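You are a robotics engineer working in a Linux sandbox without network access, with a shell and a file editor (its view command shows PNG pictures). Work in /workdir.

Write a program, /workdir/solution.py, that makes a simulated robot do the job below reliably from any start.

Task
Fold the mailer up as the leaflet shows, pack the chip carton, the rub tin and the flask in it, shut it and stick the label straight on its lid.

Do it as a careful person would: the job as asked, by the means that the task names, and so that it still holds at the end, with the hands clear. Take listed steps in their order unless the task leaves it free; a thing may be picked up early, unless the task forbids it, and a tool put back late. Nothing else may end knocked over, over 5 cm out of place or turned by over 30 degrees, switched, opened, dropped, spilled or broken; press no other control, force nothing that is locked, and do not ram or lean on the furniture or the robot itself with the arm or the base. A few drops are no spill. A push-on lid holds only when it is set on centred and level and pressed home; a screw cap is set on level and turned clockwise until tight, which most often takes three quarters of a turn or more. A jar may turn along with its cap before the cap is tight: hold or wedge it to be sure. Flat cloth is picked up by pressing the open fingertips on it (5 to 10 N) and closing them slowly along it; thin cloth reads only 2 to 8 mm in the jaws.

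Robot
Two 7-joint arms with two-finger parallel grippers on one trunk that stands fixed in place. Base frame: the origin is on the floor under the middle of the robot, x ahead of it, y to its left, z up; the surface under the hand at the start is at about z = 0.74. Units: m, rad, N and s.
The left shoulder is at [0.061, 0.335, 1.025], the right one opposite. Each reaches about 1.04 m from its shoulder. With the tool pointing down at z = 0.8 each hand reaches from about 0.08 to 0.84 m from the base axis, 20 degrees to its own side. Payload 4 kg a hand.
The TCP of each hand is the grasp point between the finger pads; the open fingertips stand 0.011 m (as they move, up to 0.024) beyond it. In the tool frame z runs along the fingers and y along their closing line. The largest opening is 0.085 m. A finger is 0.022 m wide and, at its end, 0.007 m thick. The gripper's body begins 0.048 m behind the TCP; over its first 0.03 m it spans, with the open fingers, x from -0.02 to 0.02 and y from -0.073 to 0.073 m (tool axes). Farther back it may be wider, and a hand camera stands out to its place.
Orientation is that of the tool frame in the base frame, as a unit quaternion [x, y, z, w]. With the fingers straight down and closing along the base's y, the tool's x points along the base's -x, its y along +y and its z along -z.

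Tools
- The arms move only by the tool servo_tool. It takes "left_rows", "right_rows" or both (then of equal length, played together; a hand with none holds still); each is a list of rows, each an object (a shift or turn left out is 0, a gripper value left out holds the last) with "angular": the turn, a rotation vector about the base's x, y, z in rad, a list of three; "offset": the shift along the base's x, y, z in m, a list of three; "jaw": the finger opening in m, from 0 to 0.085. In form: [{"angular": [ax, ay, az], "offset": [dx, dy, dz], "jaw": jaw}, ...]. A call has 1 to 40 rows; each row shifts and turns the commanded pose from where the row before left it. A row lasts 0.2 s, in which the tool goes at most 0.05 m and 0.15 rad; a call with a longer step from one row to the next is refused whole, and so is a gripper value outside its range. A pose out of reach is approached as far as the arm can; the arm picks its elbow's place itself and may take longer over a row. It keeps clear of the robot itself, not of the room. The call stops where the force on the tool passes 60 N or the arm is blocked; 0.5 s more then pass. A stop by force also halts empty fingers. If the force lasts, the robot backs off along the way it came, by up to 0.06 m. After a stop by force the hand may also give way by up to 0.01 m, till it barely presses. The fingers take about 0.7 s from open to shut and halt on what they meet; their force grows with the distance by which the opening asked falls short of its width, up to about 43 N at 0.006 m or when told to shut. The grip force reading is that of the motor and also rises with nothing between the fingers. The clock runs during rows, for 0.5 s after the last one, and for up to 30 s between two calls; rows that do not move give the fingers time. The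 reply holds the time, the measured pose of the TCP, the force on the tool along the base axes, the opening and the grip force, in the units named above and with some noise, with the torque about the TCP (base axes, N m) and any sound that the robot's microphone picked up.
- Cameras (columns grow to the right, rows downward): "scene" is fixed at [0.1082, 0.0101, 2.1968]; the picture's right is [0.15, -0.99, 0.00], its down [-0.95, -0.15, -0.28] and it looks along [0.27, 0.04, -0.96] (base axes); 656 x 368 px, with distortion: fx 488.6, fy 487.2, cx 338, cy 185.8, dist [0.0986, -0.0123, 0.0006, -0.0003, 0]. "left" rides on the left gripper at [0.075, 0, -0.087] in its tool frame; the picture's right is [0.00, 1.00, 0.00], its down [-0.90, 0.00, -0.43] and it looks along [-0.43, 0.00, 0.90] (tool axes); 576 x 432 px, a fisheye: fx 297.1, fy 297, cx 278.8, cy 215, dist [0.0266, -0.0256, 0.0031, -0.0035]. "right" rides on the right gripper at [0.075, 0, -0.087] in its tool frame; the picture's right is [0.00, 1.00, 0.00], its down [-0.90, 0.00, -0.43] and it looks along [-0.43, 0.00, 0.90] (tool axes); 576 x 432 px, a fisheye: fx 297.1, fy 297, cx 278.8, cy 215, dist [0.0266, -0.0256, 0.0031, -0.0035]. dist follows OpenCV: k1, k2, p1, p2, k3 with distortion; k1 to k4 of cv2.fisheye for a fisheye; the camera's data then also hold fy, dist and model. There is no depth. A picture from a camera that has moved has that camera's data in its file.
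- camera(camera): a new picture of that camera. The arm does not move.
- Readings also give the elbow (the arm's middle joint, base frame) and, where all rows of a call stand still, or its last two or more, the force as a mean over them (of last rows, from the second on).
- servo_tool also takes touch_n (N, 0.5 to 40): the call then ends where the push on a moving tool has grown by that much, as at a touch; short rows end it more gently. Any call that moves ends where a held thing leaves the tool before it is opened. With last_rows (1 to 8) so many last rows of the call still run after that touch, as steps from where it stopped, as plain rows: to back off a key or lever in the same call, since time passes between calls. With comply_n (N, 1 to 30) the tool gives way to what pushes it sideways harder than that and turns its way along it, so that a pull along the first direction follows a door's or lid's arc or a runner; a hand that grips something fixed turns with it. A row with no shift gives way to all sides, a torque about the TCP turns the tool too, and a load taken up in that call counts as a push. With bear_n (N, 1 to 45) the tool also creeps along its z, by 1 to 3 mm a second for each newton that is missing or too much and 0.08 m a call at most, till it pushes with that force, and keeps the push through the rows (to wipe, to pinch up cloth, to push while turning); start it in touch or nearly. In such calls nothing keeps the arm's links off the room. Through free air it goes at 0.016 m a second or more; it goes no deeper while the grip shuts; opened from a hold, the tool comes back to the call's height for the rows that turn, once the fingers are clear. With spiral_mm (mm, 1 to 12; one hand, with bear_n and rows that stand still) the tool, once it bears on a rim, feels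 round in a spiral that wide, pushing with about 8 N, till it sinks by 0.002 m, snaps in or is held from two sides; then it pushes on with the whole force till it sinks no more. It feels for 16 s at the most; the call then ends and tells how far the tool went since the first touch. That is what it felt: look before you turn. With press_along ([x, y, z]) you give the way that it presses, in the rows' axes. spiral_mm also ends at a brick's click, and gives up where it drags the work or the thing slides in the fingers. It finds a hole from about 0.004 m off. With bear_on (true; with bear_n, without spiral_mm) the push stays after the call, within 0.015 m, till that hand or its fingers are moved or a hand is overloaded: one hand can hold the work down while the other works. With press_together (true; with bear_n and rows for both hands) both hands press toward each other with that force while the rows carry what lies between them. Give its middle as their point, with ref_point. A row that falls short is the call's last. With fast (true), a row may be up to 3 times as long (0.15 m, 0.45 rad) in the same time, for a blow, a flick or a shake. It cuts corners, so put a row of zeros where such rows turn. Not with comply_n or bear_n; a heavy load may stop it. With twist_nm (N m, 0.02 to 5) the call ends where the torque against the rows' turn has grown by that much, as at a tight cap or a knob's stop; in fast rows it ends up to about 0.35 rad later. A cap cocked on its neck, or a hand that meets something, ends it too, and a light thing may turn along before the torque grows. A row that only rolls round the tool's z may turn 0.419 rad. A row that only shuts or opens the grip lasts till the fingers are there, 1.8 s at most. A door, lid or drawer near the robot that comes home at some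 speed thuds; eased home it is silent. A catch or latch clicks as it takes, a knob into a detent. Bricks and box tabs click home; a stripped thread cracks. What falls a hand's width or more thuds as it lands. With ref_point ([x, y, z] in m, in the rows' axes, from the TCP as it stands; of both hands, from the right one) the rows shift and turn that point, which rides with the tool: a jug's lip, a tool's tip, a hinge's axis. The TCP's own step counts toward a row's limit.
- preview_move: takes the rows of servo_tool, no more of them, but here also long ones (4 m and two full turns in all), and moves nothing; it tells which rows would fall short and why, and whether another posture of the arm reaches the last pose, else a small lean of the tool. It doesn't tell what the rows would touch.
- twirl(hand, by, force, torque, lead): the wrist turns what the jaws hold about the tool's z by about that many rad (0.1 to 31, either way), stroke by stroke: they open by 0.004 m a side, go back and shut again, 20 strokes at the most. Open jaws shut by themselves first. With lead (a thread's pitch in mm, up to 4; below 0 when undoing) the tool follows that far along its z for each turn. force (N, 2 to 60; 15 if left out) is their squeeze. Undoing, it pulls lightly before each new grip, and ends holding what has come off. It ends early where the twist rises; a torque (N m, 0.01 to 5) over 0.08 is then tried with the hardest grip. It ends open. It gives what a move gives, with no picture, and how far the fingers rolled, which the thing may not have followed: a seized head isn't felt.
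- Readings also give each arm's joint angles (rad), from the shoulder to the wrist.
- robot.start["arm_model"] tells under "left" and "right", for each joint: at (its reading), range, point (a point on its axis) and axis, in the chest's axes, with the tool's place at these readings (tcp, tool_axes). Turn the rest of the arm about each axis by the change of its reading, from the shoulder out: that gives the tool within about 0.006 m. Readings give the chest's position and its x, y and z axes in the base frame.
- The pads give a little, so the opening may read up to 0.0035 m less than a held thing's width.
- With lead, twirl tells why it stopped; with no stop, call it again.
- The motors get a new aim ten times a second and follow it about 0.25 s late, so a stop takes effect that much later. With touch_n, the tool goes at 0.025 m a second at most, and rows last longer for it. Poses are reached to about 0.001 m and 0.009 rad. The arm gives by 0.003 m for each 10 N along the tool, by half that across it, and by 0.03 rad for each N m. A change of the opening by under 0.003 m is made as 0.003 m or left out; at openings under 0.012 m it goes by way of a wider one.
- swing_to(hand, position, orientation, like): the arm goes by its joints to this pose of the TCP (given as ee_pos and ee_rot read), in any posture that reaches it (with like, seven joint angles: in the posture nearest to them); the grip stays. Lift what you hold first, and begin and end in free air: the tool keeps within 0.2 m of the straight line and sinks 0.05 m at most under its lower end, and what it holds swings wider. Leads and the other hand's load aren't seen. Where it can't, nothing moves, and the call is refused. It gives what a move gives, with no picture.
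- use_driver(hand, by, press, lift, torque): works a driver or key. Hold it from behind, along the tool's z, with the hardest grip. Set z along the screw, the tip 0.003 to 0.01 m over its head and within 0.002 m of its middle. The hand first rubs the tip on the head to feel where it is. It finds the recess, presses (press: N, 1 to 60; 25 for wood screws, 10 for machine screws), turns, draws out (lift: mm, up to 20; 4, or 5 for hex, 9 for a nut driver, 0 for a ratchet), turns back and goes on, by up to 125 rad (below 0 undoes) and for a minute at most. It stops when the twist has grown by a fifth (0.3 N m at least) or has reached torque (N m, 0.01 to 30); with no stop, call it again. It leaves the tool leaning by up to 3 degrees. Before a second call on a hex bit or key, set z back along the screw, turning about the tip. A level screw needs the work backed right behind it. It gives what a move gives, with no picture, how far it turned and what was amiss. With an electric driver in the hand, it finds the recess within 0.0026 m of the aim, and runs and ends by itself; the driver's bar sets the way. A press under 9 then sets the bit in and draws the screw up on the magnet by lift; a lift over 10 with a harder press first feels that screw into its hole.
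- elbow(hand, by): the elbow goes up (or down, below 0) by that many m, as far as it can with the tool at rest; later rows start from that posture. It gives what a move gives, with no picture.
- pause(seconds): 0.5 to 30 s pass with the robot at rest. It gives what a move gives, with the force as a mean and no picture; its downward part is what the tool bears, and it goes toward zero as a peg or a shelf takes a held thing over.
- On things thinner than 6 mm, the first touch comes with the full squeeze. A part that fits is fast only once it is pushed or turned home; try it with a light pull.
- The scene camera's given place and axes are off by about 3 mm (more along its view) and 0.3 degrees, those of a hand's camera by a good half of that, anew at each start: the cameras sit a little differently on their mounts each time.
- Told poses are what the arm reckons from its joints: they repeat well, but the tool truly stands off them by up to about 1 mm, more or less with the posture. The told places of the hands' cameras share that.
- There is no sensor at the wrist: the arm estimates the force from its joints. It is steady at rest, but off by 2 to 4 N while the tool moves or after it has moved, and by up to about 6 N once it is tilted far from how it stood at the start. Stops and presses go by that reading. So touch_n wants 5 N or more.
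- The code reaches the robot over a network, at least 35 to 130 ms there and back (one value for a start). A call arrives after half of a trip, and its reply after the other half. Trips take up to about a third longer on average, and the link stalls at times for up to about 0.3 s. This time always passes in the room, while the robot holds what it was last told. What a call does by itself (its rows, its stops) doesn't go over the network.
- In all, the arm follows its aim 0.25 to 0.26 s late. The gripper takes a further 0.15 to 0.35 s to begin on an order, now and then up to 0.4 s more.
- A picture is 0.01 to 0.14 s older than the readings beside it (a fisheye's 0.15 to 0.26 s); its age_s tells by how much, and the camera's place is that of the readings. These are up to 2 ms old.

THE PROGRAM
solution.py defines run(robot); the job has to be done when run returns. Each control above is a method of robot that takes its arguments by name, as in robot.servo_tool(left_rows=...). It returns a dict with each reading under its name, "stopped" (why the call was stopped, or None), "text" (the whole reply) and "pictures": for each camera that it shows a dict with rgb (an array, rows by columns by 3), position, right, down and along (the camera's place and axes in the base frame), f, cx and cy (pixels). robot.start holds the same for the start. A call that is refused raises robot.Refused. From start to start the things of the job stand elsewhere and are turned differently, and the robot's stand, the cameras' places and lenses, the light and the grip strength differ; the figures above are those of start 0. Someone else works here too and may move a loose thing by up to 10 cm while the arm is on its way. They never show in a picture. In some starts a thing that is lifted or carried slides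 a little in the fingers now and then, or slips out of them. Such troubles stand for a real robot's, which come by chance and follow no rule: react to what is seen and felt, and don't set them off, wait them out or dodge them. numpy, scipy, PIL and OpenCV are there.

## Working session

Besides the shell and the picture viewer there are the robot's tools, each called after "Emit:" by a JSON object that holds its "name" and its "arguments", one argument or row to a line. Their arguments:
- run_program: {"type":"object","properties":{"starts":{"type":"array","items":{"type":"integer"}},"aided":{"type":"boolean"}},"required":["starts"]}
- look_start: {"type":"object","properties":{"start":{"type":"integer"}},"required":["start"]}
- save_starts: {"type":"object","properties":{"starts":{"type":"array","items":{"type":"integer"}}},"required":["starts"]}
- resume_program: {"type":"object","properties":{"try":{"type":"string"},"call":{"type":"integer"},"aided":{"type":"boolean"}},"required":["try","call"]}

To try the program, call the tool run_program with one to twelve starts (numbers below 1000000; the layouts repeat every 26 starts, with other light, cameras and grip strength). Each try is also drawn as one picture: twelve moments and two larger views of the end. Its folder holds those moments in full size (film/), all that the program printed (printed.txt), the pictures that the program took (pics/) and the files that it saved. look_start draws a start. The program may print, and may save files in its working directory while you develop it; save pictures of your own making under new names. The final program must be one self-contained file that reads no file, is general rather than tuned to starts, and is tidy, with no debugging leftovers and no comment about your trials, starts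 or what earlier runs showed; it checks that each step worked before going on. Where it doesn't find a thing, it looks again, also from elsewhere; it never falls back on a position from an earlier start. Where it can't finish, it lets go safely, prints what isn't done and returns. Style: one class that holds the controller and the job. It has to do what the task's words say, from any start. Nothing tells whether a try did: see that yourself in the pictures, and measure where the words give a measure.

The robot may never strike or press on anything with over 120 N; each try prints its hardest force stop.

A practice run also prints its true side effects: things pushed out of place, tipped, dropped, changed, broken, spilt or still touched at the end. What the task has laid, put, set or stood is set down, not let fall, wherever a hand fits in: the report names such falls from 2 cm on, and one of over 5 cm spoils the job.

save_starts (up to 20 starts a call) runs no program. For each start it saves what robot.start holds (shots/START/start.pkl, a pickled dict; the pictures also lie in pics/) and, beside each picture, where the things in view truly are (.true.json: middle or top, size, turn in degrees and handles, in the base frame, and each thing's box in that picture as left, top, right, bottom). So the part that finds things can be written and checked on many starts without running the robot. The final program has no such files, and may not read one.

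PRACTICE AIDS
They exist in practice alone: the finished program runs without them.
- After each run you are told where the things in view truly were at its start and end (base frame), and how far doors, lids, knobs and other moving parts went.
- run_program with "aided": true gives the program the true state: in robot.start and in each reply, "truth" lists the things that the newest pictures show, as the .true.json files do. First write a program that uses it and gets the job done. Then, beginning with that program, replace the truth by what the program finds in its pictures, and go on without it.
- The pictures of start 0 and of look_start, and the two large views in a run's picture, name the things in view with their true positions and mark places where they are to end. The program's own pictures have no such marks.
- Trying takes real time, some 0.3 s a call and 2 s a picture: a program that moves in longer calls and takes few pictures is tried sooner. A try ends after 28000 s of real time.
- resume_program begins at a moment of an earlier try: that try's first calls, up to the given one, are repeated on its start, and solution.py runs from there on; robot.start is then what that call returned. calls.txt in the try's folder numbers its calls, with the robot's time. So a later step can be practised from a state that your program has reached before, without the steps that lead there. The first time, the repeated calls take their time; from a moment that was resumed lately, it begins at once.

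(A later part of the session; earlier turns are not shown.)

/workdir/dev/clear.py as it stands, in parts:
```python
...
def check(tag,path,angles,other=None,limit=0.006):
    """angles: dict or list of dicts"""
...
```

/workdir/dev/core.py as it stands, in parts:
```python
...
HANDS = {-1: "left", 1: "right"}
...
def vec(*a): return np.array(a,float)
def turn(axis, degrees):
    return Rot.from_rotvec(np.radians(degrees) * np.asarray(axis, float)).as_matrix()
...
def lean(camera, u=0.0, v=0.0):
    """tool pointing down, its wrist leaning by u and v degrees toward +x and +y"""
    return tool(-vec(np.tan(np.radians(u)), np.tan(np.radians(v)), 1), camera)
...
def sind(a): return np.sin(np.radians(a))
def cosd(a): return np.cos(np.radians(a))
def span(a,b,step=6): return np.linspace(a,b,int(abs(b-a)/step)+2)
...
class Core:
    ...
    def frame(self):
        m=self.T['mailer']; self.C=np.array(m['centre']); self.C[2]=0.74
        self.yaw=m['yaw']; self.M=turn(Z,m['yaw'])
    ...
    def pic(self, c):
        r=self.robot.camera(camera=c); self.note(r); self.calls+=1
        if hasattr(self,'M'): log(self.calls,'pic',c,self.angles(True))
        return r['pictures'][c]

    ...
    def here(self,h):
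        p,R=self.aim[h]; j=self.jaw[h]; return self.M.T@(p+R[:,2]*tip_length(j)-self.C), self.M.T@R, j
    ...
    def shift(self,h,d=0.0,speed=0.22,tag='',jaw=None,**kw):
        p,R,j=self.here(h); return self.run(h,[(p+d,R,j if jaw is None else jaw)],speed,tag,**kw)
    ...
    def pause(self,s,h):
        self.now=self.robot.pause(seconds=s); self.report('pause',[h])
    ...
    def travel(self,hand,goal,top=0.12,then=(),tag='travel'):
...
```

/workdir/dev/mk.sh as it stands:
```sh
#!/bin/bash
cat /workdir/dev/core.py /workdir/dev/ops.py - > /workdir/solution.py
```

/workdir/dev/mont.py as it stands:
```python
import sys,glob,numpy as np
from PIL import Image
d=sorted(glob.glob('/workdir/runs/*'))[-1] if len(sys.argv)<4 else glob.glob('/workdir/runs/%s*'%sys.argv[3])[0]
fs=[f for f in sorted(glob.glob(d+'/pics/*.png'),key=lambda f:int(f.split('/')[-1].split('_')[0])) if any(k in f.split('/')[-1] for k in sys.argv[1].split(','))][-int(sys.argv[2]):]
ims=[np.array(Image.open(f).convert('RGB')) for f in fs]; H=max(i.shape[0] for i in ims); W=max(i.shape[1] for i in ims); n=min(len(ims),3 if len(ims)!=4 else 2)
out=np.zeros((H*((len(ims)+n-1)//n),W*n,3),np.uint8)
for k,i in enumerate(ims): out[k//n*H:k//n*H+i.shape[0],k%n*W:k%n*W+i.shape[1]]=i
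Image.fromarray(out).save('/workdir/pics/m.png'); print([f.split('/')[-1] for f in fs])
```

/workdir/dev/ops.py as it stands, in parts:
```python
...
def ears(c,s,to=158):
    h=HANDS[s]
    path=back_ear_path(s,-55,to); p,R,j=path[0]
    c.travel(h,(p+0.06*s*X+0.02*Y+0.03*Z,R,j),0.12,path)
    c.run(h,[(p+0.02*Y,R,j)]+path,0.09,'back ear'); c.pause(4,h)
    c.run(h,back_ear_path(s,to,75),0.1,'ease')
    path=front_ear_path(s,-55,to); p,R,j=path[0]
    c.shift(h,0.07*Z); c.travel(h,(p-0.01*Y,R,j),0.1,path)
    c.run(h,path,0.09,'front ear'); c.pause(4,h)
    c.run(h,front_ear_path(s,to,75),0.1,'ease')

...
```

```bash
cd /workdir && dev/L
```

```text
/workdir/runs/044_start17
1 pic scene bw=89 liw=98 low=90 lwt=82 rbe=90 riw=98 row=90 rwt=82
2 pic left bw=89 liw=98 low=90 lwt=82 rbe=90 riw=98 row=90 rwt=82
3 359s travel l(-65,-65,86) e(0,-0,-0) F(0,2,-1) o45  | fw=89
   q 0.1,0.4,-0.0,2.2,-0.7,0.5,-1.1 sw1
4 361s down l(-49,-63,43) e(1,0,-1) F(-2,1,0) o45  | 
5 362s close l(-49,-60,44) e(1,0,-0) F(-1,1,-0) o20  | 
6 363s grip l(-49,-60,44) e(1,0,-0) F(-1,1,-0) o3 g28  | M(0,0,1) y0 t1
7 366s carry l(31,24,44) e(1,0,0) F(-1,2,1) o3 g28  | M(80,84,1) y0 t1
8 367s grip l(-50,-61,45) e(1,-0,0) F(-1,2,1) o30  | 
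9 368s up l(-70,-62,101) e(0,0,0) F(-0,2,-1) o30  | 
10 pic scene bw=89 fw=89 liw=98 low=90 lwt=82 rbe=90? riw=98 row=90? rwt=82
11 370s travel r(270,-100,200) e(0,-1,-0) F(-1,-1,-0)  | 
   q 0.6,0.3,0.4,1.9,-0.1,1.0,-1.7 sw-6
12 373s  l(-199,-70,110) e(1,0,-0) F(1,2,-1) o49  | 
   cost 0.44, via rest 0.00 sw25
13 382s to rest l(-268,-40,171) e(2,-1,2) F(0,-0,-2) o49  | 
14 384s swing l(-270,-40,169) e(0,0,-0) F(0,0,-2) o49  | 
15 387s travel l(-341,-3,41) e(-1,-0,1) F(-0,0,-2) o76  | 
   q -0.5,0.8,-0.7,1.7,0.7,0.8,2.1 sw27
16 388s  l(-341,-3,4) e(-0,0,1) F(0,2,0) o76  | 
17 389s grip l(-341,-2,1) e(-1,1,4) F(0,0,5) o51 g21  | 
18 390s  l(-341,-4,27) e(-0,-1,0) F(0,0,-2) o51 g21  | 
19 392s travel l(-200,-35,37) e(-0,-0,0) F(-1,2,-3) o51 g21  | 
   q -0.3,0.8,-0.8,1.8,0.8,0.8,2.2 sw32
20 396s  l(0,-5,13) e(0,0,0) F(-1,-0,-0) o51 g21  | 
21 397s  l(1,-5,6) e(1,-0,8) F(-2,-0,1) o51 g21 TOUCH | 
22 398s grip l(1,-5,9) e(0,0,-0) F(-1,-0,-0) o64  | 
23 401s  l(-201,-35,101) e(-1,0,1) F(1,1,-1) o64  | 
   cost 0.05, via rest 0.00 sw25
24 409s to rest l(-271,-41,170) e(-1,-1,0) F(-0,1,-1) o64  | 
25 413s swing l(-270,-40,171) e(-0,-0,1) F(1,-0,-2) o64  | 
26 416s travel l(-484,77,40) e(-0,1,-0) F(1,0,-1) o80  | 
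   q -0.5,0.9,-0.4,1.3,0.4,1.0,-2.3 sw19
27 417s  l(-484,76,3) e(0,1,-0) F(0,1,-0) o79  | 
28 419s grip l(-484,77,1) e(0,1,4) F(0,-1,6) o55 g26  | 
29 420s  l(-484,76,27) e(0,1,1) F(0,1,-5) o55 g26  | 
   cost 0.07, via rest 0.00 sw25
30 428s to rest l(-270,-40,172) e(0,1,1) F(-1,-0,-2) o55 g25  | 
31 432s swing l(-270,-40,171) e(0,-0,-0) F(1,-1,-3) o55 g25  | 
32 434s travel l(-199,-35,36) e(1,0,-1) F(0,-0,-1) o55 g26  | 
   q -0.2,0.8,-0.7,1.8,0.7,0.8,2.3 sw27
33 437s  l(0,-5,29) e(0,-0,-0) F(1,1,-1) o55 g25  | 
34 439s  l(0,-5,20) e(0,0,5) F(1,1,1) o55 g26 TOUCH | 
35 440s grip l(0,-5,23) e(0,0,0) F(1,1,0) o67  | 
36 442s  l(-200,-36,101) e(0,-1,0) F(1,0,-1) o67  | 
37 446s travel l(-297,168,40) e(1,0,-0) F(-0,1,-0) o70  | 
   q -0.1,1.0,-0.4,1.0,0.4,1.1,1.6 sw20
38 446s  l(-298,168,3) e(0,0,0) F(-0,1,-2) o70  | 
39 448s grip l(-298,169,1) e(0,1,3) F(-0,1,1) o46 g26  | 
40 450s  l(-298,168,28) e(0,0,1) F(-0,2,-3) o46 g26  | 
41 452s travel l(-200,-35,36) e(-0,0,0) F(-1,2,-2) o46 g26  | 
   q -0.2,0.8,-0.7,1.8,0.7,0.8,2.3 sw28
42 456s  l(1,-5,45) e(1,-1,-0) F(-0,0,-1) o46 g26  | 
43 457s  l(1,-5,36) e(1,0,6) F(0,1,0) o46 g26 TOUCH | 
44 458s grip l(1,-5,38) e(-0,-0,-0) F(0,1,-0) o58  | 
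45 460s  l(-201,-35,100) e(-1,0,0) F(0,1,-2) o58  | 
46 pic left bw=89 fw=89 lfe=90 liw=98 low=90 lwt=82 rbe=90? riw=98? row=90? rwt=82?
47 pic scene bw=89 fw=89 lfe=90 liw=98 low=90 lwt=82 rbe=90? riw=98? row=90? rwt=82?
48 464s travel r(102,59,255) e(-1,-1,-0) F(-1,-2,2) o50  | 
   q -0.0,0.7,0.1,1.5,-1.2,1.4,-0.9 sw-2
49 465s  r(50,59,226) e(-0,-1,-1) F(-0,-2,2) o50  | 
50 467s  r(50,59,227) e(-0,-1,-0) F(-3,-1,2) o20  | 
51 468s grip r(49,59,227) e(-1,-1,-1) F(-3,-1,2) o3 g28  | 
52 pic right bw=89 fw=89 lfe=90 liw=98 low=90 lwt=82 rbe=90 riw=98? row=90? rwt=82
53 477s travel l(-181,101,158) e(-0,1,-0) F(-2,2,3)  | 
   q -0.2,0.9,-0.0,1.2,-0.8,1.4,-1.1 sw2
54 483s wing l(-40,49,138) e(0,0,-0) F(-3,-2,1)  | llw=172 M(1,1,1) y-1 t0
55 488s pause l(-40,49,138) e(0,0,-0) F(-3,-2,1)  | M(1,1,1) y-1 t0
56 491s ease l(-101,15,138) e(0,1,-0) F(-0,2,3)  | llw=100 M(0,2,1) y0 t0
57 492s  l(-181,-16,139) e(0,0,1) F(-2,3,2)  | M(0,2,1) y0 t0
58 pic left bw=90? fw=89 lfe=90 liw=98 llw=100 low=90 lwt=82 rbe=90? riw=98 row=90? rwt=82 M(0,2,1) y0 t0
59 494s grip r(50,59,227) e(-1,-1,-0) F(-0,-2,2) o30  | M(0,2,0) y0 t0
60 495s  r(130,58,269) e(0,-2,-0) F(-1,-1,1) o30  | M(0,2,0) y0 t0
61 pic scene bw=90? fw=89 lfe=90 liw=98 llw=100 low=90 lwt=82 rbe=90? riw=98? row=90? rwt=82 M(0,2,0) y0 t0
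62 497s travel l(-103,60,255) e(0,1,0) F(-1,2,4) o50  | 
   q -0.3,0.8,-0.3,1.4,-0.9,1.3,-1.0 sw12
63 498s  l(-50,62,226) e(0,2,-1) F(-3,3,5) o50  | 
64 499s  l(-49,61,227) e(1,1,0) F(-1,4,3) o20  | 
65 501s grip l(-49,61,227) e(1,1,0) F(-1,4,3) o3 g28  | 
66 pic left bw=90 fw=89? lbe=90 lfe=90? liw=98 llw=100 low=90 lwt=82 rbe=90? riw=98? row=90? rwt=82
67 503s travel r(180,99,158) e(-0,-1,-0) F(-2,-1,3)  | 
   q -0.0,0.9,0.2,1.3,-1.0,1.4,-1.0 sw-7
68 509s wing r(40,48,138) e(-0,-1,-0) F(0,-2,-0)  | rlw=172
69 514s pause r(40,48,138) e(-0,-1,0) F(-0,-2,0)  | 
70 517s ease r(101,13,137) e(-1,-1,-1) F(-2,-1,2)  | rlw=100
71 518s  r(181,-17,138) e(-1,-1,0) F(-1,-1,2)  | M(0,2,0) y0 t0
72 pic right bw=90 fw=89? lbe=90 lfe=90? liw=98 llw=100 low=90 lwt=82 rbe=90? riw=98? rlw=100 row=90 rwt=82 M(0,2,0) y0 t0
73 523s roll l(-50,23,176) e(0,1,-0) F(-1,4,8) o3 g27  | bw=93 fw=88 l=13 tf=90 M(0,36,2) y0 t2
74 528s pause l(-50,22,176) e(0,1,-0) F(-1,4,8) o3 g28  | M(0,36,2) y0 t2
75 531s unroll l(-50,28,209) e(0,0,-1) F(-2,3,5) o3 g28  | bw=91 l=5 tf=49 M(0,14,1) y0 t0
76 532s grip l(-50,28,209) e(0,1,-1) F(-3,3,5) o25  | l=2 M(0,14,0) y0 t0
77 533s  l(-112,1,229) e(-0,1,0) F(-0,5,4) o25  | fw=89 M(0,14,0) y0 t0
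78 pic left bw=91? fw=89 lbe=90? lfe=90? liw=98? llw=100 low=90 lwt=82 l=2 rbe=90? rfe=90 riw=97 rlw=100 row=90 rwt=82 tf=49 M(0,14,0) y0 t0
79 pic scene bw=91? fw=89 lbe=90? lfe=90? liw=98? llw=100 low=90 lwt=82 l=2 rbe=90? rfe=90 riw=97 rlw=100 row=90 rwt=82 tf=49 M(0,14,0) y0 t0
```

```bash
cd /workdir && cat >> dev/ops.py <<'E'

def roof(L,T,rf=0.044,rb=0.04):
    """points on the outside of the tuck and of the lid"""
    A=turn(X,L); B=turn(X,L+T); ridge=vec(0,0.06,0.0726)+A@(0.1145*Z)
    return ridge+B@vec(0,0.0015,rf), ridge+A@vec(0,0.0015,-rb)
def straddle(s,front,k,jaw):
    """front fingertip at a place, the wrist leaning back by k"""
    y=vec(0,cosd(k),-sind(k)); return (front+y*jaw/2,lean(s*X,0,k),jaw)
def tuck_path(s,t0,t1):
    path=[]
    for T in span(t0,t1,3):
        L=np.interp(T,[40,49,60,72,85,100,113],[0,0,25,40,49,53,55]); f,b=roof(L,T); d=b-f
        k=min(np.degrees(np.arctan2(-d[2],d[1])),12); 
        path.append(straddle(s,f,k,min(0.085,np.linalg.norm(d)+np.interp(T,[70,85],[0.02,0]))))
    return path
def both(s,f,b):
    d=b-f; return straddle(s,f,np.degrees(np.arctan2(-d[2],d[1])),np.linalg.norm(d))
def shut(c,s):
    h=HANDS[s]; path=tuck_path(s,40,113); p,R,j=path[0]
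    c.travel(h,(p+0.02*Z,R,j),0.27,path)
    c.run(h,tuck_path(s,40,72),0.06,'tuck'); c.run(h,tuck_path(s,72,95),0.04,'tuck'); c.run(h,tuck_path(s,95,113),0.04,'tuck'); c.pic(h)
    c.run(h,[both(s,*roof(L,113)) for L in span(55,65,2)],0.03,'enter'); c.pic(h)
    path=[]; p,R,j0=c.here(h); k0=np.degrees(np.arctan2(-R[1,2],-R[2,2]))
    for L in span(65,90,2):
        b=roof(L,113)[1]; k=np.interp(L,[65,80],[k0,0]); jaw=np.interp(L,[65,76],[j0,0.085])
        path.append(straddle(s,b-vec(0,cosd(k),-sind(k))*jaw,k,jaw))
    c.run(h,path[:8],0.03,'shut'); c.run(h,path[8:],0.03,'shut'); c.shift(h,-0.004*Z,0.02,'press'); c.pic(h)
    c.shift(h,0.01*Z,0.02); c.shift(h,0.06*Z,0.05); c.pic(h)
E
python - <<'E'
exec(open('/workdir/dev/clear.py').read())
base={'front':90,'back':90,'left wing':100,'right wing':100}
for s in ('left','right'):
    base.update({s+' outer':90,s+' top':82,s+' inner':98,s+' front ear':90,s+' back ear':90})
Ts=span(40,113,3); path=tuck_path(-1,40,113)
check('tuck',path,[dict(base,tuck=T,lid=np.interp(T,[40,49,60,72,85,100,113],[0,0,25,40,49,53,55])) for T in Ts])
for T,w in zip(Ts,path): print(int(T),w[0],np.degrees(np.arctan2(-w[1][1,2],-w[1][2,2])).round(),round(w[2],3))
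print(both(-1,*roof(65,113)),roof(65,113))
E
dev/mk.sh <<'E'
def run(robot):
    c=Core(robot); c.pic('scene'); c.pic('left'); c.frame()
    c.travel('right',(vec(0.27,-0.1,0.2),lean(X),0.0),0.15)
    shut(c,-1); c.pause(3,'left'); c.pic('scene')
E
```

```text
tuck 26 f2/tuck -2@0(0-25); f1/lid 0@23(14-25)
40 [0.     0.0744 0.2129] 12.0 0.085
42 [0.     0.0727 0.2115] 12.0 0.085
45 [0.     0.0711 0.21  ] 12.0 0.085
48 [0.     0.0695 0.2084] 12.0 0.085
51 [0.     0.053  0.2024] 12.0 0.085
54 [0.     0.0363 0.1938] 12.0 0.085
57 [0.     0.0211 0.1832] 12.0 0.085
60 [0.     0.0084 0.1716] 12.0 0.085
63 [0.     0.0017 0.1632] 12.0 0.085
66 [ 0.     -0.0042  0.1545] 12.0 0.085
69 [ 0.     -0.0093  0.1453] 12.0 0.085
72 [ 0.     -0.0134  0.1362] 12.0 0.085
75 [ 0.     -0.0162  0.1329] 8.0 0.082
77 [ 0.     -0.0196  0.1295] 5.0 0.077
80 [ 0.     -0.0229  0.1259] 1.0 0.071
83 [ 0.     -0.026   0.1221] -2.0 0.066
86 [ 0.     -0.0271  0.1192] -5.0 0.063
89 [ 0.     -0.0269  0.1173] -8.0 0.062
92 [ 0.     -0.0267  0.1154] -10.0 0.06
95 [ 0.     -0.0263  0.1135] -12.0 0.059
98 [ 0.     -0.0259  0.1118] -15.0 0.057
101 [ 0.     -0.0254  0.1103] -17.0 0.056
104 [ 0.     -0.0246  0.1091] -19.0 0.054
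107 [ 0.     -0.0239  0.108 ] -21.0 0.052
110 [ 0.     -0.0231  0.107 ] -23.0 0.051
113 [ 0.     -0.0223  0.1061] -25.0 0.049
(array([ 0.    , -0.0268,  0.0913]), array([[-1.    ,  0.    , -0.    ],
       [-0.    ,  0.8151,  0.5794],
       [ 0.    ,  0.5794, -0.8151]]), np.float64(0.04897807612458837)) (array([ 0.    , -0.0468,  0.0771]), array([ 0.    , -0.0069,  0.1054]))
```

```bash
cd /workdir && sed -i 's/span(55,65,2)/span(55,63,2)/; s/span(65,90,2)/span(63,90,2)/; s/np.interp(L,\[65,80\],\[k0,0\]); jaw=np.interp(L,\[65,76\]/np.interp(L,[63,80],[k0,0]); jaw=np.interp(L,[63,76]/' dev/ops.py && dev/mk.sh <<'E'
def run(robot):
    c=Core(robot); c.pic('scene'); c.pic('left'); c.frame()
    c.travel('right',(vec(0.27,-0.1,0.2),lean(X),0.0),0.15)
    shut(c,-1); c.pause(3,'left'); c.pic('scene')
E
```

```text
(no output)
```

Emit:
{"name": "resume_program", "arguments": {
  "try": "044_start17",
  "call": 79,
  "aided": true
}}

```text
start 17: the program ran to its end; ended at 227 s after 22 calls; force stops 0; side effects: wm box front is still touched; wm box left inner is still touched; picture: runs/045_start17/film.png
truly, at the start (base frame, m): mailer middle [0.435, 0.029, 0.741], turned -86.0 degrees; chip carton middle [0.531, 0.374, 0.748], turned 33.0 degrees; mailer inside top [0.439, 0.03, 0.743], turned -86.0 degrees; rub tin middle [0.609, 0.51, 0.748], turned 135.0 degrees; flask middle [0.698, 0.334, 0.748], turned 78.0 degrees; label middle [0.462, -0.363, 0.815], turned -58.0 degrees; mailer left inner wall middle [0.419, 0.24, 0.741], turned to 0.0 degrees (shut 90.0, open 0.0); mailer left wall top middle [0.421, 0.202, 0.741], turned to 0.0 degrees (shut 90.0, open 0.0); mailer left outer wall middle [0.424, 0.163, 0.741], turned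 to -0.0 degrees (shut 90.0, open 0.0); mailer left back ear middle [0.518, 0.158, 0.741], turned to 0.0 degrees (shut 90.0, open 0.0); mailer right outer wall middle [0.445, -0.104, 0.741], turned to -0.0 degrees (shut 90.0, open 0.0); mailer right wall top middle [0.448, -0.143, 0.741], turned to 0.0 degrees (shut 90.0, open 0.0); mailer right inner wall middle [0.451, -0.181, 0.741], turned to 0.0 degrees (shut 90.0, open 0.0); mailer right back ear middle [0.537, -0.085, 0.741], turned to 0.0 degrees (shut 90.0, open 0.0); mailer left front ear middle [0.333, 0.143, 0.741], turned to -0.0 degrees (shut 90.0, open 0.0); mailer right front ear middle [0.351, -0.099, 0.741], turned to -0.0 degrees (shut 90.0, open 0.0)
truly, at the end (base frame, m): mailer middle [0.372, -0.158, 0.867], turned -87.0 degrees; chip carton middle [0.531, 0.374, 0.748], turned 33.0 degrees; rub tin middle [0.609, 0.51, 0.748], turned 135.0 degrees; flask middle [0.698, 0.334, 0.748], turned 78.0 degrees; label middle [0.462, -0.363, 0.815], turned -58.0 degrees; mailer front wall middle [0.351, -0.188, 0.951], turned to 22.4 degrees (shut 90.0, open 0.0); mailer left wall top middle [0.33, -0.001, 0.906], turned to -1.9 degrees (shut 90.0, open 0.0); mailer left outer wall middle [0.349, -0.034, 0.902], turned to -29.0 degrees (shut 90.0, open 0.0); mailer right front ear middle [0.343, -0.299, 0.913], turned to -32.5 degrees (shut 90.0, open 0.0); mailer left inner wall middle [0.309, 0.031, 0.909], turned to -1.4 degrees (shut 90.0, open 0.0); mailer left back ear middle [0.425, -0.053, 0.868], turned to 85.2 degrees (shut 90.0, open 0.0); mailer left lid wing middle [0.515, -0.021, 0.84], turned to 1.1 degrees (shut 90.0, open 0.0); mailer right outer wall middle [0.383, -0.285, 0.825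], turned to 7.5 degrees (shut 90.0, open 0.0); mailer left front ear middle [0.372, -0.096, 0.981], turned to 89.5 degrees (shut 90.0, open 0.0); mailer right inner wall middle [0.423, -0.312, 0.832], turned to 76.1 degrees (shut 90.0, open 0.0); mailer right wall top middle [0.392, -0.321, 0.815], turned to 30.9 degrees (shut 90.0, open 0.0)
truly, parts that move: mailer left inner wall turns from 90 (shut) to 0 (open) degrees: 0 at the start, -2 to 1.2 on the way, -1.4 at the end; mailer left wall top turns from 90 (shut) to 0 (open) degrees: 0 at the start, -3.4 to 1.2 on the way, -1.9 at the end; mailer left outer wall turns from 90 (shut) to 0 (open) degrees: -0 at the start, -45 to 0.1 on the way, -29 at the end; mailer left back ear turns from 90 (shut) to 0 (open) degrees: 0 at the start, -70.3 to 147.5 on the way, 85.2 at the end; mailer right outer wall turns from 90 (shut) to 0 (open) degrees: -0 at the start, -0 to 10.6 on the way, 7.5 at the end; mailer right wall top turns from 90 (shut) to 0 (open) degrees: 0 at the start, -0.8 to 34.7 on the way, 30.9 at the end; mailer right inner wall turns from 90 (shut) to 0 (open) degrees: 0 at the start, 0 to 76.3 on the way, 76.1 at the end; mailer right back ear turns from 90 (shut) to 0 (open) degrees: 0 at the start, -70.3 to 0.2 on the way, -27.6 at the end
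```

```bash
cd /workdir && dev/L; head -3 runs/044_start17/calls.txt | cut -c1-200; tail -2 runs/044_start17/calls.txt | cut -c1-200
```

```text
/workdir/runs/045_start17
1 pic scene bw=84 fw=88 lbe=86 lfe=90 rfe=-33
2 pic left bw=84 fw=88 lbe=86 lfe=90 rfe=-33
3 187s travel r(269,-99,201) e(-1,1,1) F(-4,-1,0) o3 g29  | fw=22 riw=70 row=11 rwt=35 M(184,-79,126) y2 t69
   q 1.2,0.1,1.0,2.1,-0.1,1.0,-1.6 sw-7
   cost 0.29, via rest 0.01 sw-3
5 198s to rest l(-270,-41,170) e(-0,-1,0) F(0,0,-2)  | bw=63 fw=23 rbe=-28 riw=73 M(185,-79,126) y2 t68
6 201s swing l(-271,-40,170) e(-1,-0,-0) F(-0,-0,-2)  | row=9 M(185,-79,126) y1 t68
7 204s travel l(1,75,233) e(1,0,-0) F(-1,0,-1) o85  | bw=0 M(185,-79,126) y1 t68
   q 0.6,0.8,0.2,0.9,-0.2,1.6,-2.0 sw-6
8 208s tuck l(-1,-13,136) e(-1,1,-1) F(-0,1,-1) o85  | riw=74 M(185,-78,126) y1 t67
9 211s tuck l(-0,-26,114) e(-0,0,-0) F(-2,2,1) o59  | low=-18 M(186,-80,125) y2 t67
10 213s tuck l(-1,-22,106) e(-1,1,0) F(-0,2,2) o49  | low=-29 lwt=-3 M(185,-79,125) y2 t67
11 pic left fw=24 lbe=85 lfe=90? low=-29 lwt=-3 rbe=-28? rfe=-32 riw=76 row=8 rwt=33 M(185,-79,125) y2 t67
12 215s enter l(-1,-26,94) e(-1,0,-0) F(-1,2,3) o49  | liw=-2 low=-42 M(185,-79,125) y2 t67
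13 pic left fw=24 lbe=85 lfe=90? liw=-2 low=-42 lwt=-3 rbe=-28? rfe=-32 riw=76 row=8 rwt=33 M(185,-79,125) y2 t67
14 217s shut l(-1,-54,87) e(-1,0,0) F(1,2,-1) o85  | bw=62 low=-44 M(184,-79,125) y2 t68
15 220s shut l(-1,-57,74) e(-1,0,-0) F(1,2,0) o85  | M(185,-80,125) y2 t68
16 220s press l(-1,-57,70) e(-1,0,-0) F(1,1,1) o85  | M(185,-80,125) y2 t68
17 pic left bw=62 fw=23 lbe=85 lfe=90? liw=-2 low=-45 lwt=-3 rbe=-28? rfe=-32 riw=76 row=8 rwt=33? M(185,-80,125) y2 t68
18 222s  l(-0,-56,80) e(-0,1,-1) F(-1,1,-3) o85  | low=-43 M(185,-80,125) y2 t68
19 224s  l(-1,-57,139) e(-0,0,-1) F(-1,1,-3) o85  | bw=175 low=-29 rwt=31 M(184,-79,126) y1 t69
20 pic left bw=175 fw=22 lbe=85 lfe=90? low=-29 lwt=-2 rbe=-28? rfe=-32 riw=76 row=8 rwt=31 M(184,-79,125) y1 t69
21 227s pause l(-1,-57,139) e(-1,0,-1) F(-1,1,-3) o85  | M(184,-79,126) y1 t69
22 pic scene bw=175 fw=22 lbe=85 lfe=90 low=-29 lwt=-2 rbe=-28? rfe=-32 riw=76 row=8 rwt=31 M(184,-79,126) y1 t69
1 2.6 s servo_tool
2 3.7 s servo_tool
3 4.5 s servo_tool
243 533.5 s camera
244 533.6 s camera
```

Emit:
{"name": "resume_program", "arguments": {
  "try": "044_start17",
  "call": 244,
  "aided": true
}}

```text
start 17: the program crashed; ended at 550 s after 4 calls; force stops 0; side effects: none; picture: runs/046_start17/film.png
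truly, at the start (base frame, m): mailer middle [0.435, 0.029, 0.741], turned -86.0 degrees; chip carton middle [0.531, 0.374, 0.748], turned 33.0 degrees; mailer inside top [0.439, 0.03, 0.743], turned -86.0 degrees; rub tin middle [0.609, 0.51, 0.748], turned 135.0 degrees; flask middle [0.698, 0.334, 0.748], turned 78.0 degrees; label middle [0.462, -0.363, 0.815], turned -58.0 degrees; mailer left inner wall middle [0.419, 0.24, 0.741], turned to 0.0 degrees (shut 90.0, open 0.0); mailer left wall top middle [0.421, 0.202, 0.741], turned to 0.0 degrees (shut 90.0, open 0.0); mailer left outer wall middle [0.424, 0.163, 0.741], turned to -0.0 degrees (shut 90.0, open 0.0); mailer left back ear middle [0.518, 0.158, 0.741], turned to 0.0 degrees (shut 90.0, open 0.0); mailer right outer wall middle [0.445, -0.104, 0.741], turned to -0.0 degrees (shut 90.0, open 0.0); mailer right wall top middle [0.448, -0.143, 0.741], turned to 0.0 degrees (shut 90.0, open 0.0); mailer right inner wall middle [0.451, -0.181, 0.741], turned to 0.0 degrees (shut 90.0, open 0.0); mailer right back ear middle [0.537, -0.085, 0.741], turned to 0.0 degrees (shut 90.0, open 0.0); mailer left front ear middle [0.333, 0.143, 0.741], turned to -0.0 degrees (shut 90.0, open 0.0); mailer right front ear middle [0.351, -0.099, 0.741], turned to -0.0 degrees (shut 90.0, open 0.0)
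truly, at the end (base frame, m): mailer middle [0.543, 0.03, 0.741], turned -90.0 degrees; chip carton middle [0.541, 0.028, 0.751], turned 0.0 degrees; mailer inside top [0.547, 0.03, 0.743], turned -90.0 degrees; rub tin middle [0.539, 0.028, 0.767], turned -180.0 degrees; flask middle [0.543, 0.028, 0.783], turned 1.0 degrees; label middle [0.459, -0.366, 0.815], turned -55.0 degrees; mailer tuck flap middle [0.57, 0.03, 0.946], turned to 50.5 degrees (shut 90.0, open 0.0); mailer lid middle [0.598, 0.03, 0.87], turned to 1.4 degrees (shut 90.0, open 0.0); mailer left lid wing middle [0.572, 0.112, 0.869], turned to 100.4 degrees (shut 90.0, open 0.0); mailer right lid wing middle [0.572, -0.053, 0.869], turned to 100.2 degrees (shut 90.0, open 0.0); label feeder middle [0.488, -0.346, 0.777], turned -55.0 degrees; mailer left wall top middle [0.543, 0.125, 0.813], turned to 81.8 degrees (shut 90.0, open 0.0); mailer right wall top middle [0.543, -0.066, 0.813], turned to 81.8 degrees (shut 90.0, open 0.0); mailer back wall middle [0.601, 0.03, 0.777], turned to 91.1 degrees (shut 90.0, open 0.0); mailer left inner wall middle [0.543, 0.121, 0.779], turned to 97.5 degrees (shut 90.0, open 0.0); mailer left outer wall middle [0.543, 0.128, 0.777], turned to 89.7 degrees (shut 90.0, open 0.0)
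truly, parts that move: mailer left inner wall turns from 90 (shut) to 0 (open) degrees: 0 at the start, 0 to 97.6 on the way, 97.5 at the end; mailer left wall top turns from 90 (shut) to 0 (open) degrees: 0 at the start, 0 to 81.8 on the way, 81.8 at the end; mailer left outer wall turns from 90 (shut) to 0 (open) degrees: -0 at the start, -0 to 89.7 on the way, 89.7 at the end; mailer left back ear turns from 90 (shut) to 0 (open) degrees: 0 at the start, 0 to 0 on the way, 0 at the end; mailer right outer wall turns from 90 (shut) to 0 (open) degrees: -0 at the start, -0 to 89.7 on the way, 89.7 at the end; mailer right wall top turns from 90 (shut) to 0 (open) degrees: 0 at the start, 0 to 81.8 on the way, 81.8 at the end; mailer right inner wall turns from 90 (shut) to 0 (open) degrees: 0 at the start, 0 to 97.6 on the way, 97.5 at the end; mailer right back ear turns from 90 (shut) to 0 (open) degrees: 0 at the start, 0 to 89.5 on the way, 89.5 at the end
Traceback (most recent call last):
  File "solution.py", line 498, in run
    shut(c,-1); c.pause(3,'left'); c.pic('scene')
    ~~~~^^^^^^
  File "solution.py", line 486, in shut
    c.travel(h,(p+0.02*Z,R,j),0.27,path)
    ~~~~~~~~^^^^^^^^^^^^^^^^^^^^^^^^^^^^
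  File "solution.py", line 219, in travel
    self.run(hand,path,tag=tag)
    ~~~~~~~~^^^^^^^^^^^^^^^^^^^
  File "solution.py", line 175, in run
    def run(self,h,path,speed=0.22,tag='',**kw): return self.move({h:path},speed,tag=tag,**kw)
                                                        ~~~~~~~~~^^^^^^^^^^^^^^^^^^^^^^^^^^^^^
  File "solution.py", line 171, in move
    log(*[(h,self.now[h+'_joint angles']) for h in rows]); raise RuntimeError('reach')
                                                           ^^^^^^^^^^^^^^^^^^^^^^^^^^^
RuntimeError: reach
```

```bash
cd /workdir && dev/L; python dev/mont.py left 4
```

```text
/workdir/runs/046_start17
1 pic scene bw=91 llw=100 low=90 lwt=82 rbe=90 riw=98 rlw=100 row=90 rwt=82 tf=50
2 pic left bw=91? fw=89 llw=100 low=90 lwt=82 rbe=90? rfe=90 riw=98 rlw=100 row=90 rwt=82 tf=50
3 540s travel r(271,-100,200) e(0,0,0) F(0,-2,2)  | liw=98
   q 0.7,0.3,0.6,1.8,-0.2,1.1,-1.6 sw-11
   cost 1.91, via rest 2.80 sw40
4 550s travel l(-14,62,269) e(-16,-13,36) F(1,0,0) o85  left hand out of reach, approached as far as the arm can: row 38 (row 38: joint 6, 7 at its end (1 is at the shoulder); short by 0.003 m and 0.07 rad) | 
('left', [0.14, 1.255, -2.026, 0.635, 1.52, 2.049, 3.06])
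['295_left.png']
```

```bash
cd /workdir && python - <<'E'
s=open('dev/ops.py').read()
s=s.replace("k=min(np.degrees(np.arctan2(-d[2],d[1])),12); ","k=min(np.degrees(np.arctan2(-d[2],d[1])),np.interp(T,[50,72],[-18,8]))")
s=s.replace("c.travel(h,(p+0.02*Z,R,j),0.27,path)","c.travel(h,(p+0.02*Z,R,j),0.25,path)")
open('dev/ops.py','w').write(s)
E
dev/mk.sh <<'E'
def run(robot):
    c=Core(robot); c.pic('scene'); c.pic('left'); c.frame()
    c.travel('right',(vec(0.27,-0.1,0.2),lean(X),0.0),0.15)
    shut(c,-1); c.pause(3,'left'); c.pic('scene')
E
```

```text
(no output)
```

Emit:
{"name": "resume_program", "arguments": {
  "try": "044_start17",
  "call": 244,
  "aided": true
}}

```text
start 17: the program ran to its end; ended at 569 s after 20 calls; force stops 0; side effects: none; picture: runs/047_start17/film.png
truly, at the start (base frame, m): mailer middle [0.435, 0.029, 0.741], turned -86.0 degrees; chip carton middle [0.531, 0.374, 0.748], turned 33.0 degrees; mailer inside top [0.439, 0.03, 0.743], turned -86.0 degrees; rub tin middle [0.609, 0.51, 0.748], turned 135.0 degrees; flask middle [0.698, 0.334, 0.748], turned 78.0 degrees; label middle [0.462, -0.363, 0.815], turned -58.0 degrees; mailer left inner wall middle [0.419, 0.24, 0.741], turned to 0.0 degrees (shut 90.0, open 0.0); mailer left wall top middle [0.421, 0.202, 0.741], turned to 0.0 degrees (shut 90.0, open 0.0); mailer left outer wall middle [0.424, 0.163, 0.741], turned to -0.0 degrees (shut 90.0, open 0.0); mailer left back ear middle [0.518, 0.158, 0.741], turned to 0.0 degrees (shut 90.0, open 0.0); mailer right outer wall middle [0.445, -0.104, 0.741], turned to -0.0 degrees (shut 90.0, open 0.0); mailer right wall top middle [0.448, -0.143, 0.741], turned to 0.0 degrees (shut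 90.0, open 0.0); mailer right inner wall middle [0.451, -0.181, 0.741], turned to 0.0 degrees (shut 90.0, open 0.0); mailer right back ear middle [0.537, -0.085, 0.741], turned to 0.0 degrees (shut 90.0, open 0.0); mailer left front ear middle [0.333, 0.143, 0.741], turned to -0.0 degrees (shut 90.0, open 0.0); mailer right front ear middle [0.351, -0.099, 0.741], turned to -0.0 degrees (shut 90.0, open 0.0)
truly, at the end (base frame, m): label middle [0.459, -0.366, 0.815], turned -55.0 degrees; mailer lid middle [0.542, 0.03, 0.81], turned to 91.1 degrees (shut 90.0, open 0.0); mailer front wall middle [0.482, 0.03, 0.777], turned to 89.3 degrees (shut 90.0, open 0.0); mailer tuck flap middle [0.485, 0.03, 0.776], turned to 88.5 degrees (shut 90.0, open 0.0); mailer right wall top middle [0.541, -0.065, 0.813], turned to 81.8 degrees (shut 90.0, open 0.0); mailer left wall top middle [0.541, 0.125, 0.813], turned to 81.8 degrees (shut 90.0, open 0.0); mailer left lid wing middle [0.542, 0.112, 0.784], turned to 100.2 degrees (shut 90.0, open 0.0); mailer left front ear middle [0.508, 0.125, 0.776], turned to 89.5 degrees (shut 90.0, open 0.0); mailer right inner wall middle [0.541, -0.062, 0.779], turned to 97.5 degrees (shut 90.0, open 0.0); mailer left inner wall middle [0.541, 0.121, 0.779], turned to 97.5 degrees (shut 90.0, open 0.0); mailer right outer wall middle [0.541, -0.069, 0.777], turned to 89.7 degrees (shut 90.0, open 0.0); mailer left outer wall middle [0.541, 0.128, 0.777], turned to 89.7 degrees (shut 90.0, open 0.0); mailer back wall middle [0.6, 0.03, 0.777], turned to 91.1 degrees (shut 90.0, open 0.0); label feeder middle [0.488, -0.346, 0.777], turned -55.0 degrees
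truly, parts that move: mailer left inner wall turns from 90 (shut) to 0 (open) degrees: 0 at the start, 0 to 97.5 on the way, 97.5 at the end; mailer left wall top turns from 90 (shut) to 0 (open) degrees: 0 at the start, 0 to 81.8 on the way, 81.8 at the end; mailer left outer wall turns from 90 (shut) to 0 (open) degrees: -0 at the start, -0 to 89.7 on the way, 89.7 at the end; mailer left back ear turns from 90 (shut) to 0 (open) degrees: 0 at the start, 0 to 0 on the way, 0 at the end; mailer right outer wall turns from 90 (shut) to 0 (open) degrees: -0 at the start, -0 to 89.7 on the way, 89.7 at the end; mailer right wall top turns from 90 (shut) to 0 (open) degrees: 0 at the start, 0 to 81.8 on the way, 81.8 at the end; mailer right inner wall turns from 90 (shut) to 0 (open) degrees: 0 at the start, 0 to 97.5 on the way, 97.5 at the end; mailer right back ear turns from 90 (shut) to 0 (open) degrees: 0 at the start, 0 to 0 on the way, 0 at the end
```

```bash
cd /workdir && dev/L; python dev/mont.py left 4
```

```text
/workdir/runs/047_start17
1 pic scene fw=89 llw=100 low=90 lwt=82 rfe=90 riw=98 rlw=100 row=90 rwt=82 tf=50
2 pic left fw=89 llw=100 low=90 lwt=82 rfe=90 riw=98 rlw=100 row=90 rwt=82 tf=50
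3 540s travel r(270,-100,200) e(0,-0,0) F(-0,-2,2)  | lfe=90 liw=98
   q 0.7,0.3,0.6,1.8,-0.2,1.1,-1.6 sw-11
4 544s travel l(1,74,255) e(1,1,0) F(-2,1,-1) o85  | bw=91
   q 0.9,0.7,0.6,1.2,-0.3,1.1,-1.9 sw-22
5 548s tuck l(2,-12,140) e(2,1,1) F(1,2,1) o85  | l=28 tf=87
   resumed after: stopped in row 9 (left hand): the held thing left the tool; 
7 552s tuck l(1,-27,115) e(1,-1,1) F(1,1,1) o59  | l=45 tf=105 M(1,-7,0) y0 t0
8 554s tuck l(-0,-23,107) e(-0,-1,1) F(-1,1,3) o50 g5  | l=51 tf=114
9 pic left bw=91 fw=90 lfe=90? liw=98 llw=100 low=90? lwt=82 l=51 rfe=90 riw=98 rlw=100 row=90? rwt=82 tf=114
10 556s enter l(0,-26,95) e(-0,0,1) F(0,3,4) o50 g4  | l=60
11 pic left bw=91 fw=90 lfe=90 liw=98 llw=100 low=90? lwt=82 l=60 rfe=90? riw=98 rlw=100 row=90? rwt=82 tf=114
12 559s shut l(0,-54,87) e(0,0,1) F(1,3,2) o85  | l=73 tf=102
13 561s shut l(0,-57,75) e(0,-0,1) F(-0,0,2) o86  | l=88 tf=92 M(-0,-2,0) y0 t0
14 562s press l(0,-57,72) e(0,-0,1) F(0,-0,2) o86  | l=91 tf=88 M(-0,-2,0) y0 t0
15 pic left bw=91? fw=89 lfe=90 liw=98? llw=100 low=90? lwt=82 l=91 rfe=90 riw=98 rlw=100 row=90? rwt=82 tf=88 M(-0,-2,0) y0 t0
16 563s  l(0,-57,81) e(0,-0,1) F(-1,-1,-3) o85  | M(-0,-2,0) y0 t0
17 565s  l(-0,-57,140) e(-0,-0,0) F(-0,-0,-2) o85  | M(-0,-2,0) y0 t0
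18 pic left bw=91? fw=89 lfe=90 liw=98 llw=100 low=90? lwt=82 l=91 rfe=90? riw=98 rlw=100 row=90? rwt=82 tf=88 M(-0,-2,0) y0 t0
19 568s pause l(-0,-57,140) e(-0,-0,0) F(-1,-0,-2) o85  | M(-0,-2,0) y0 t0
20 pic scene bw=91 fw=89 lfe=90 liw=98 llw=100 low=90 lwt=82 l=91 rfe=90? riw=98 rlw=100 row=90 rwt=82 tf=88 M(-0,-2,0) y0 t0
['303_left.png', '305_left.png', '309_left.png', '312_left.png']
```

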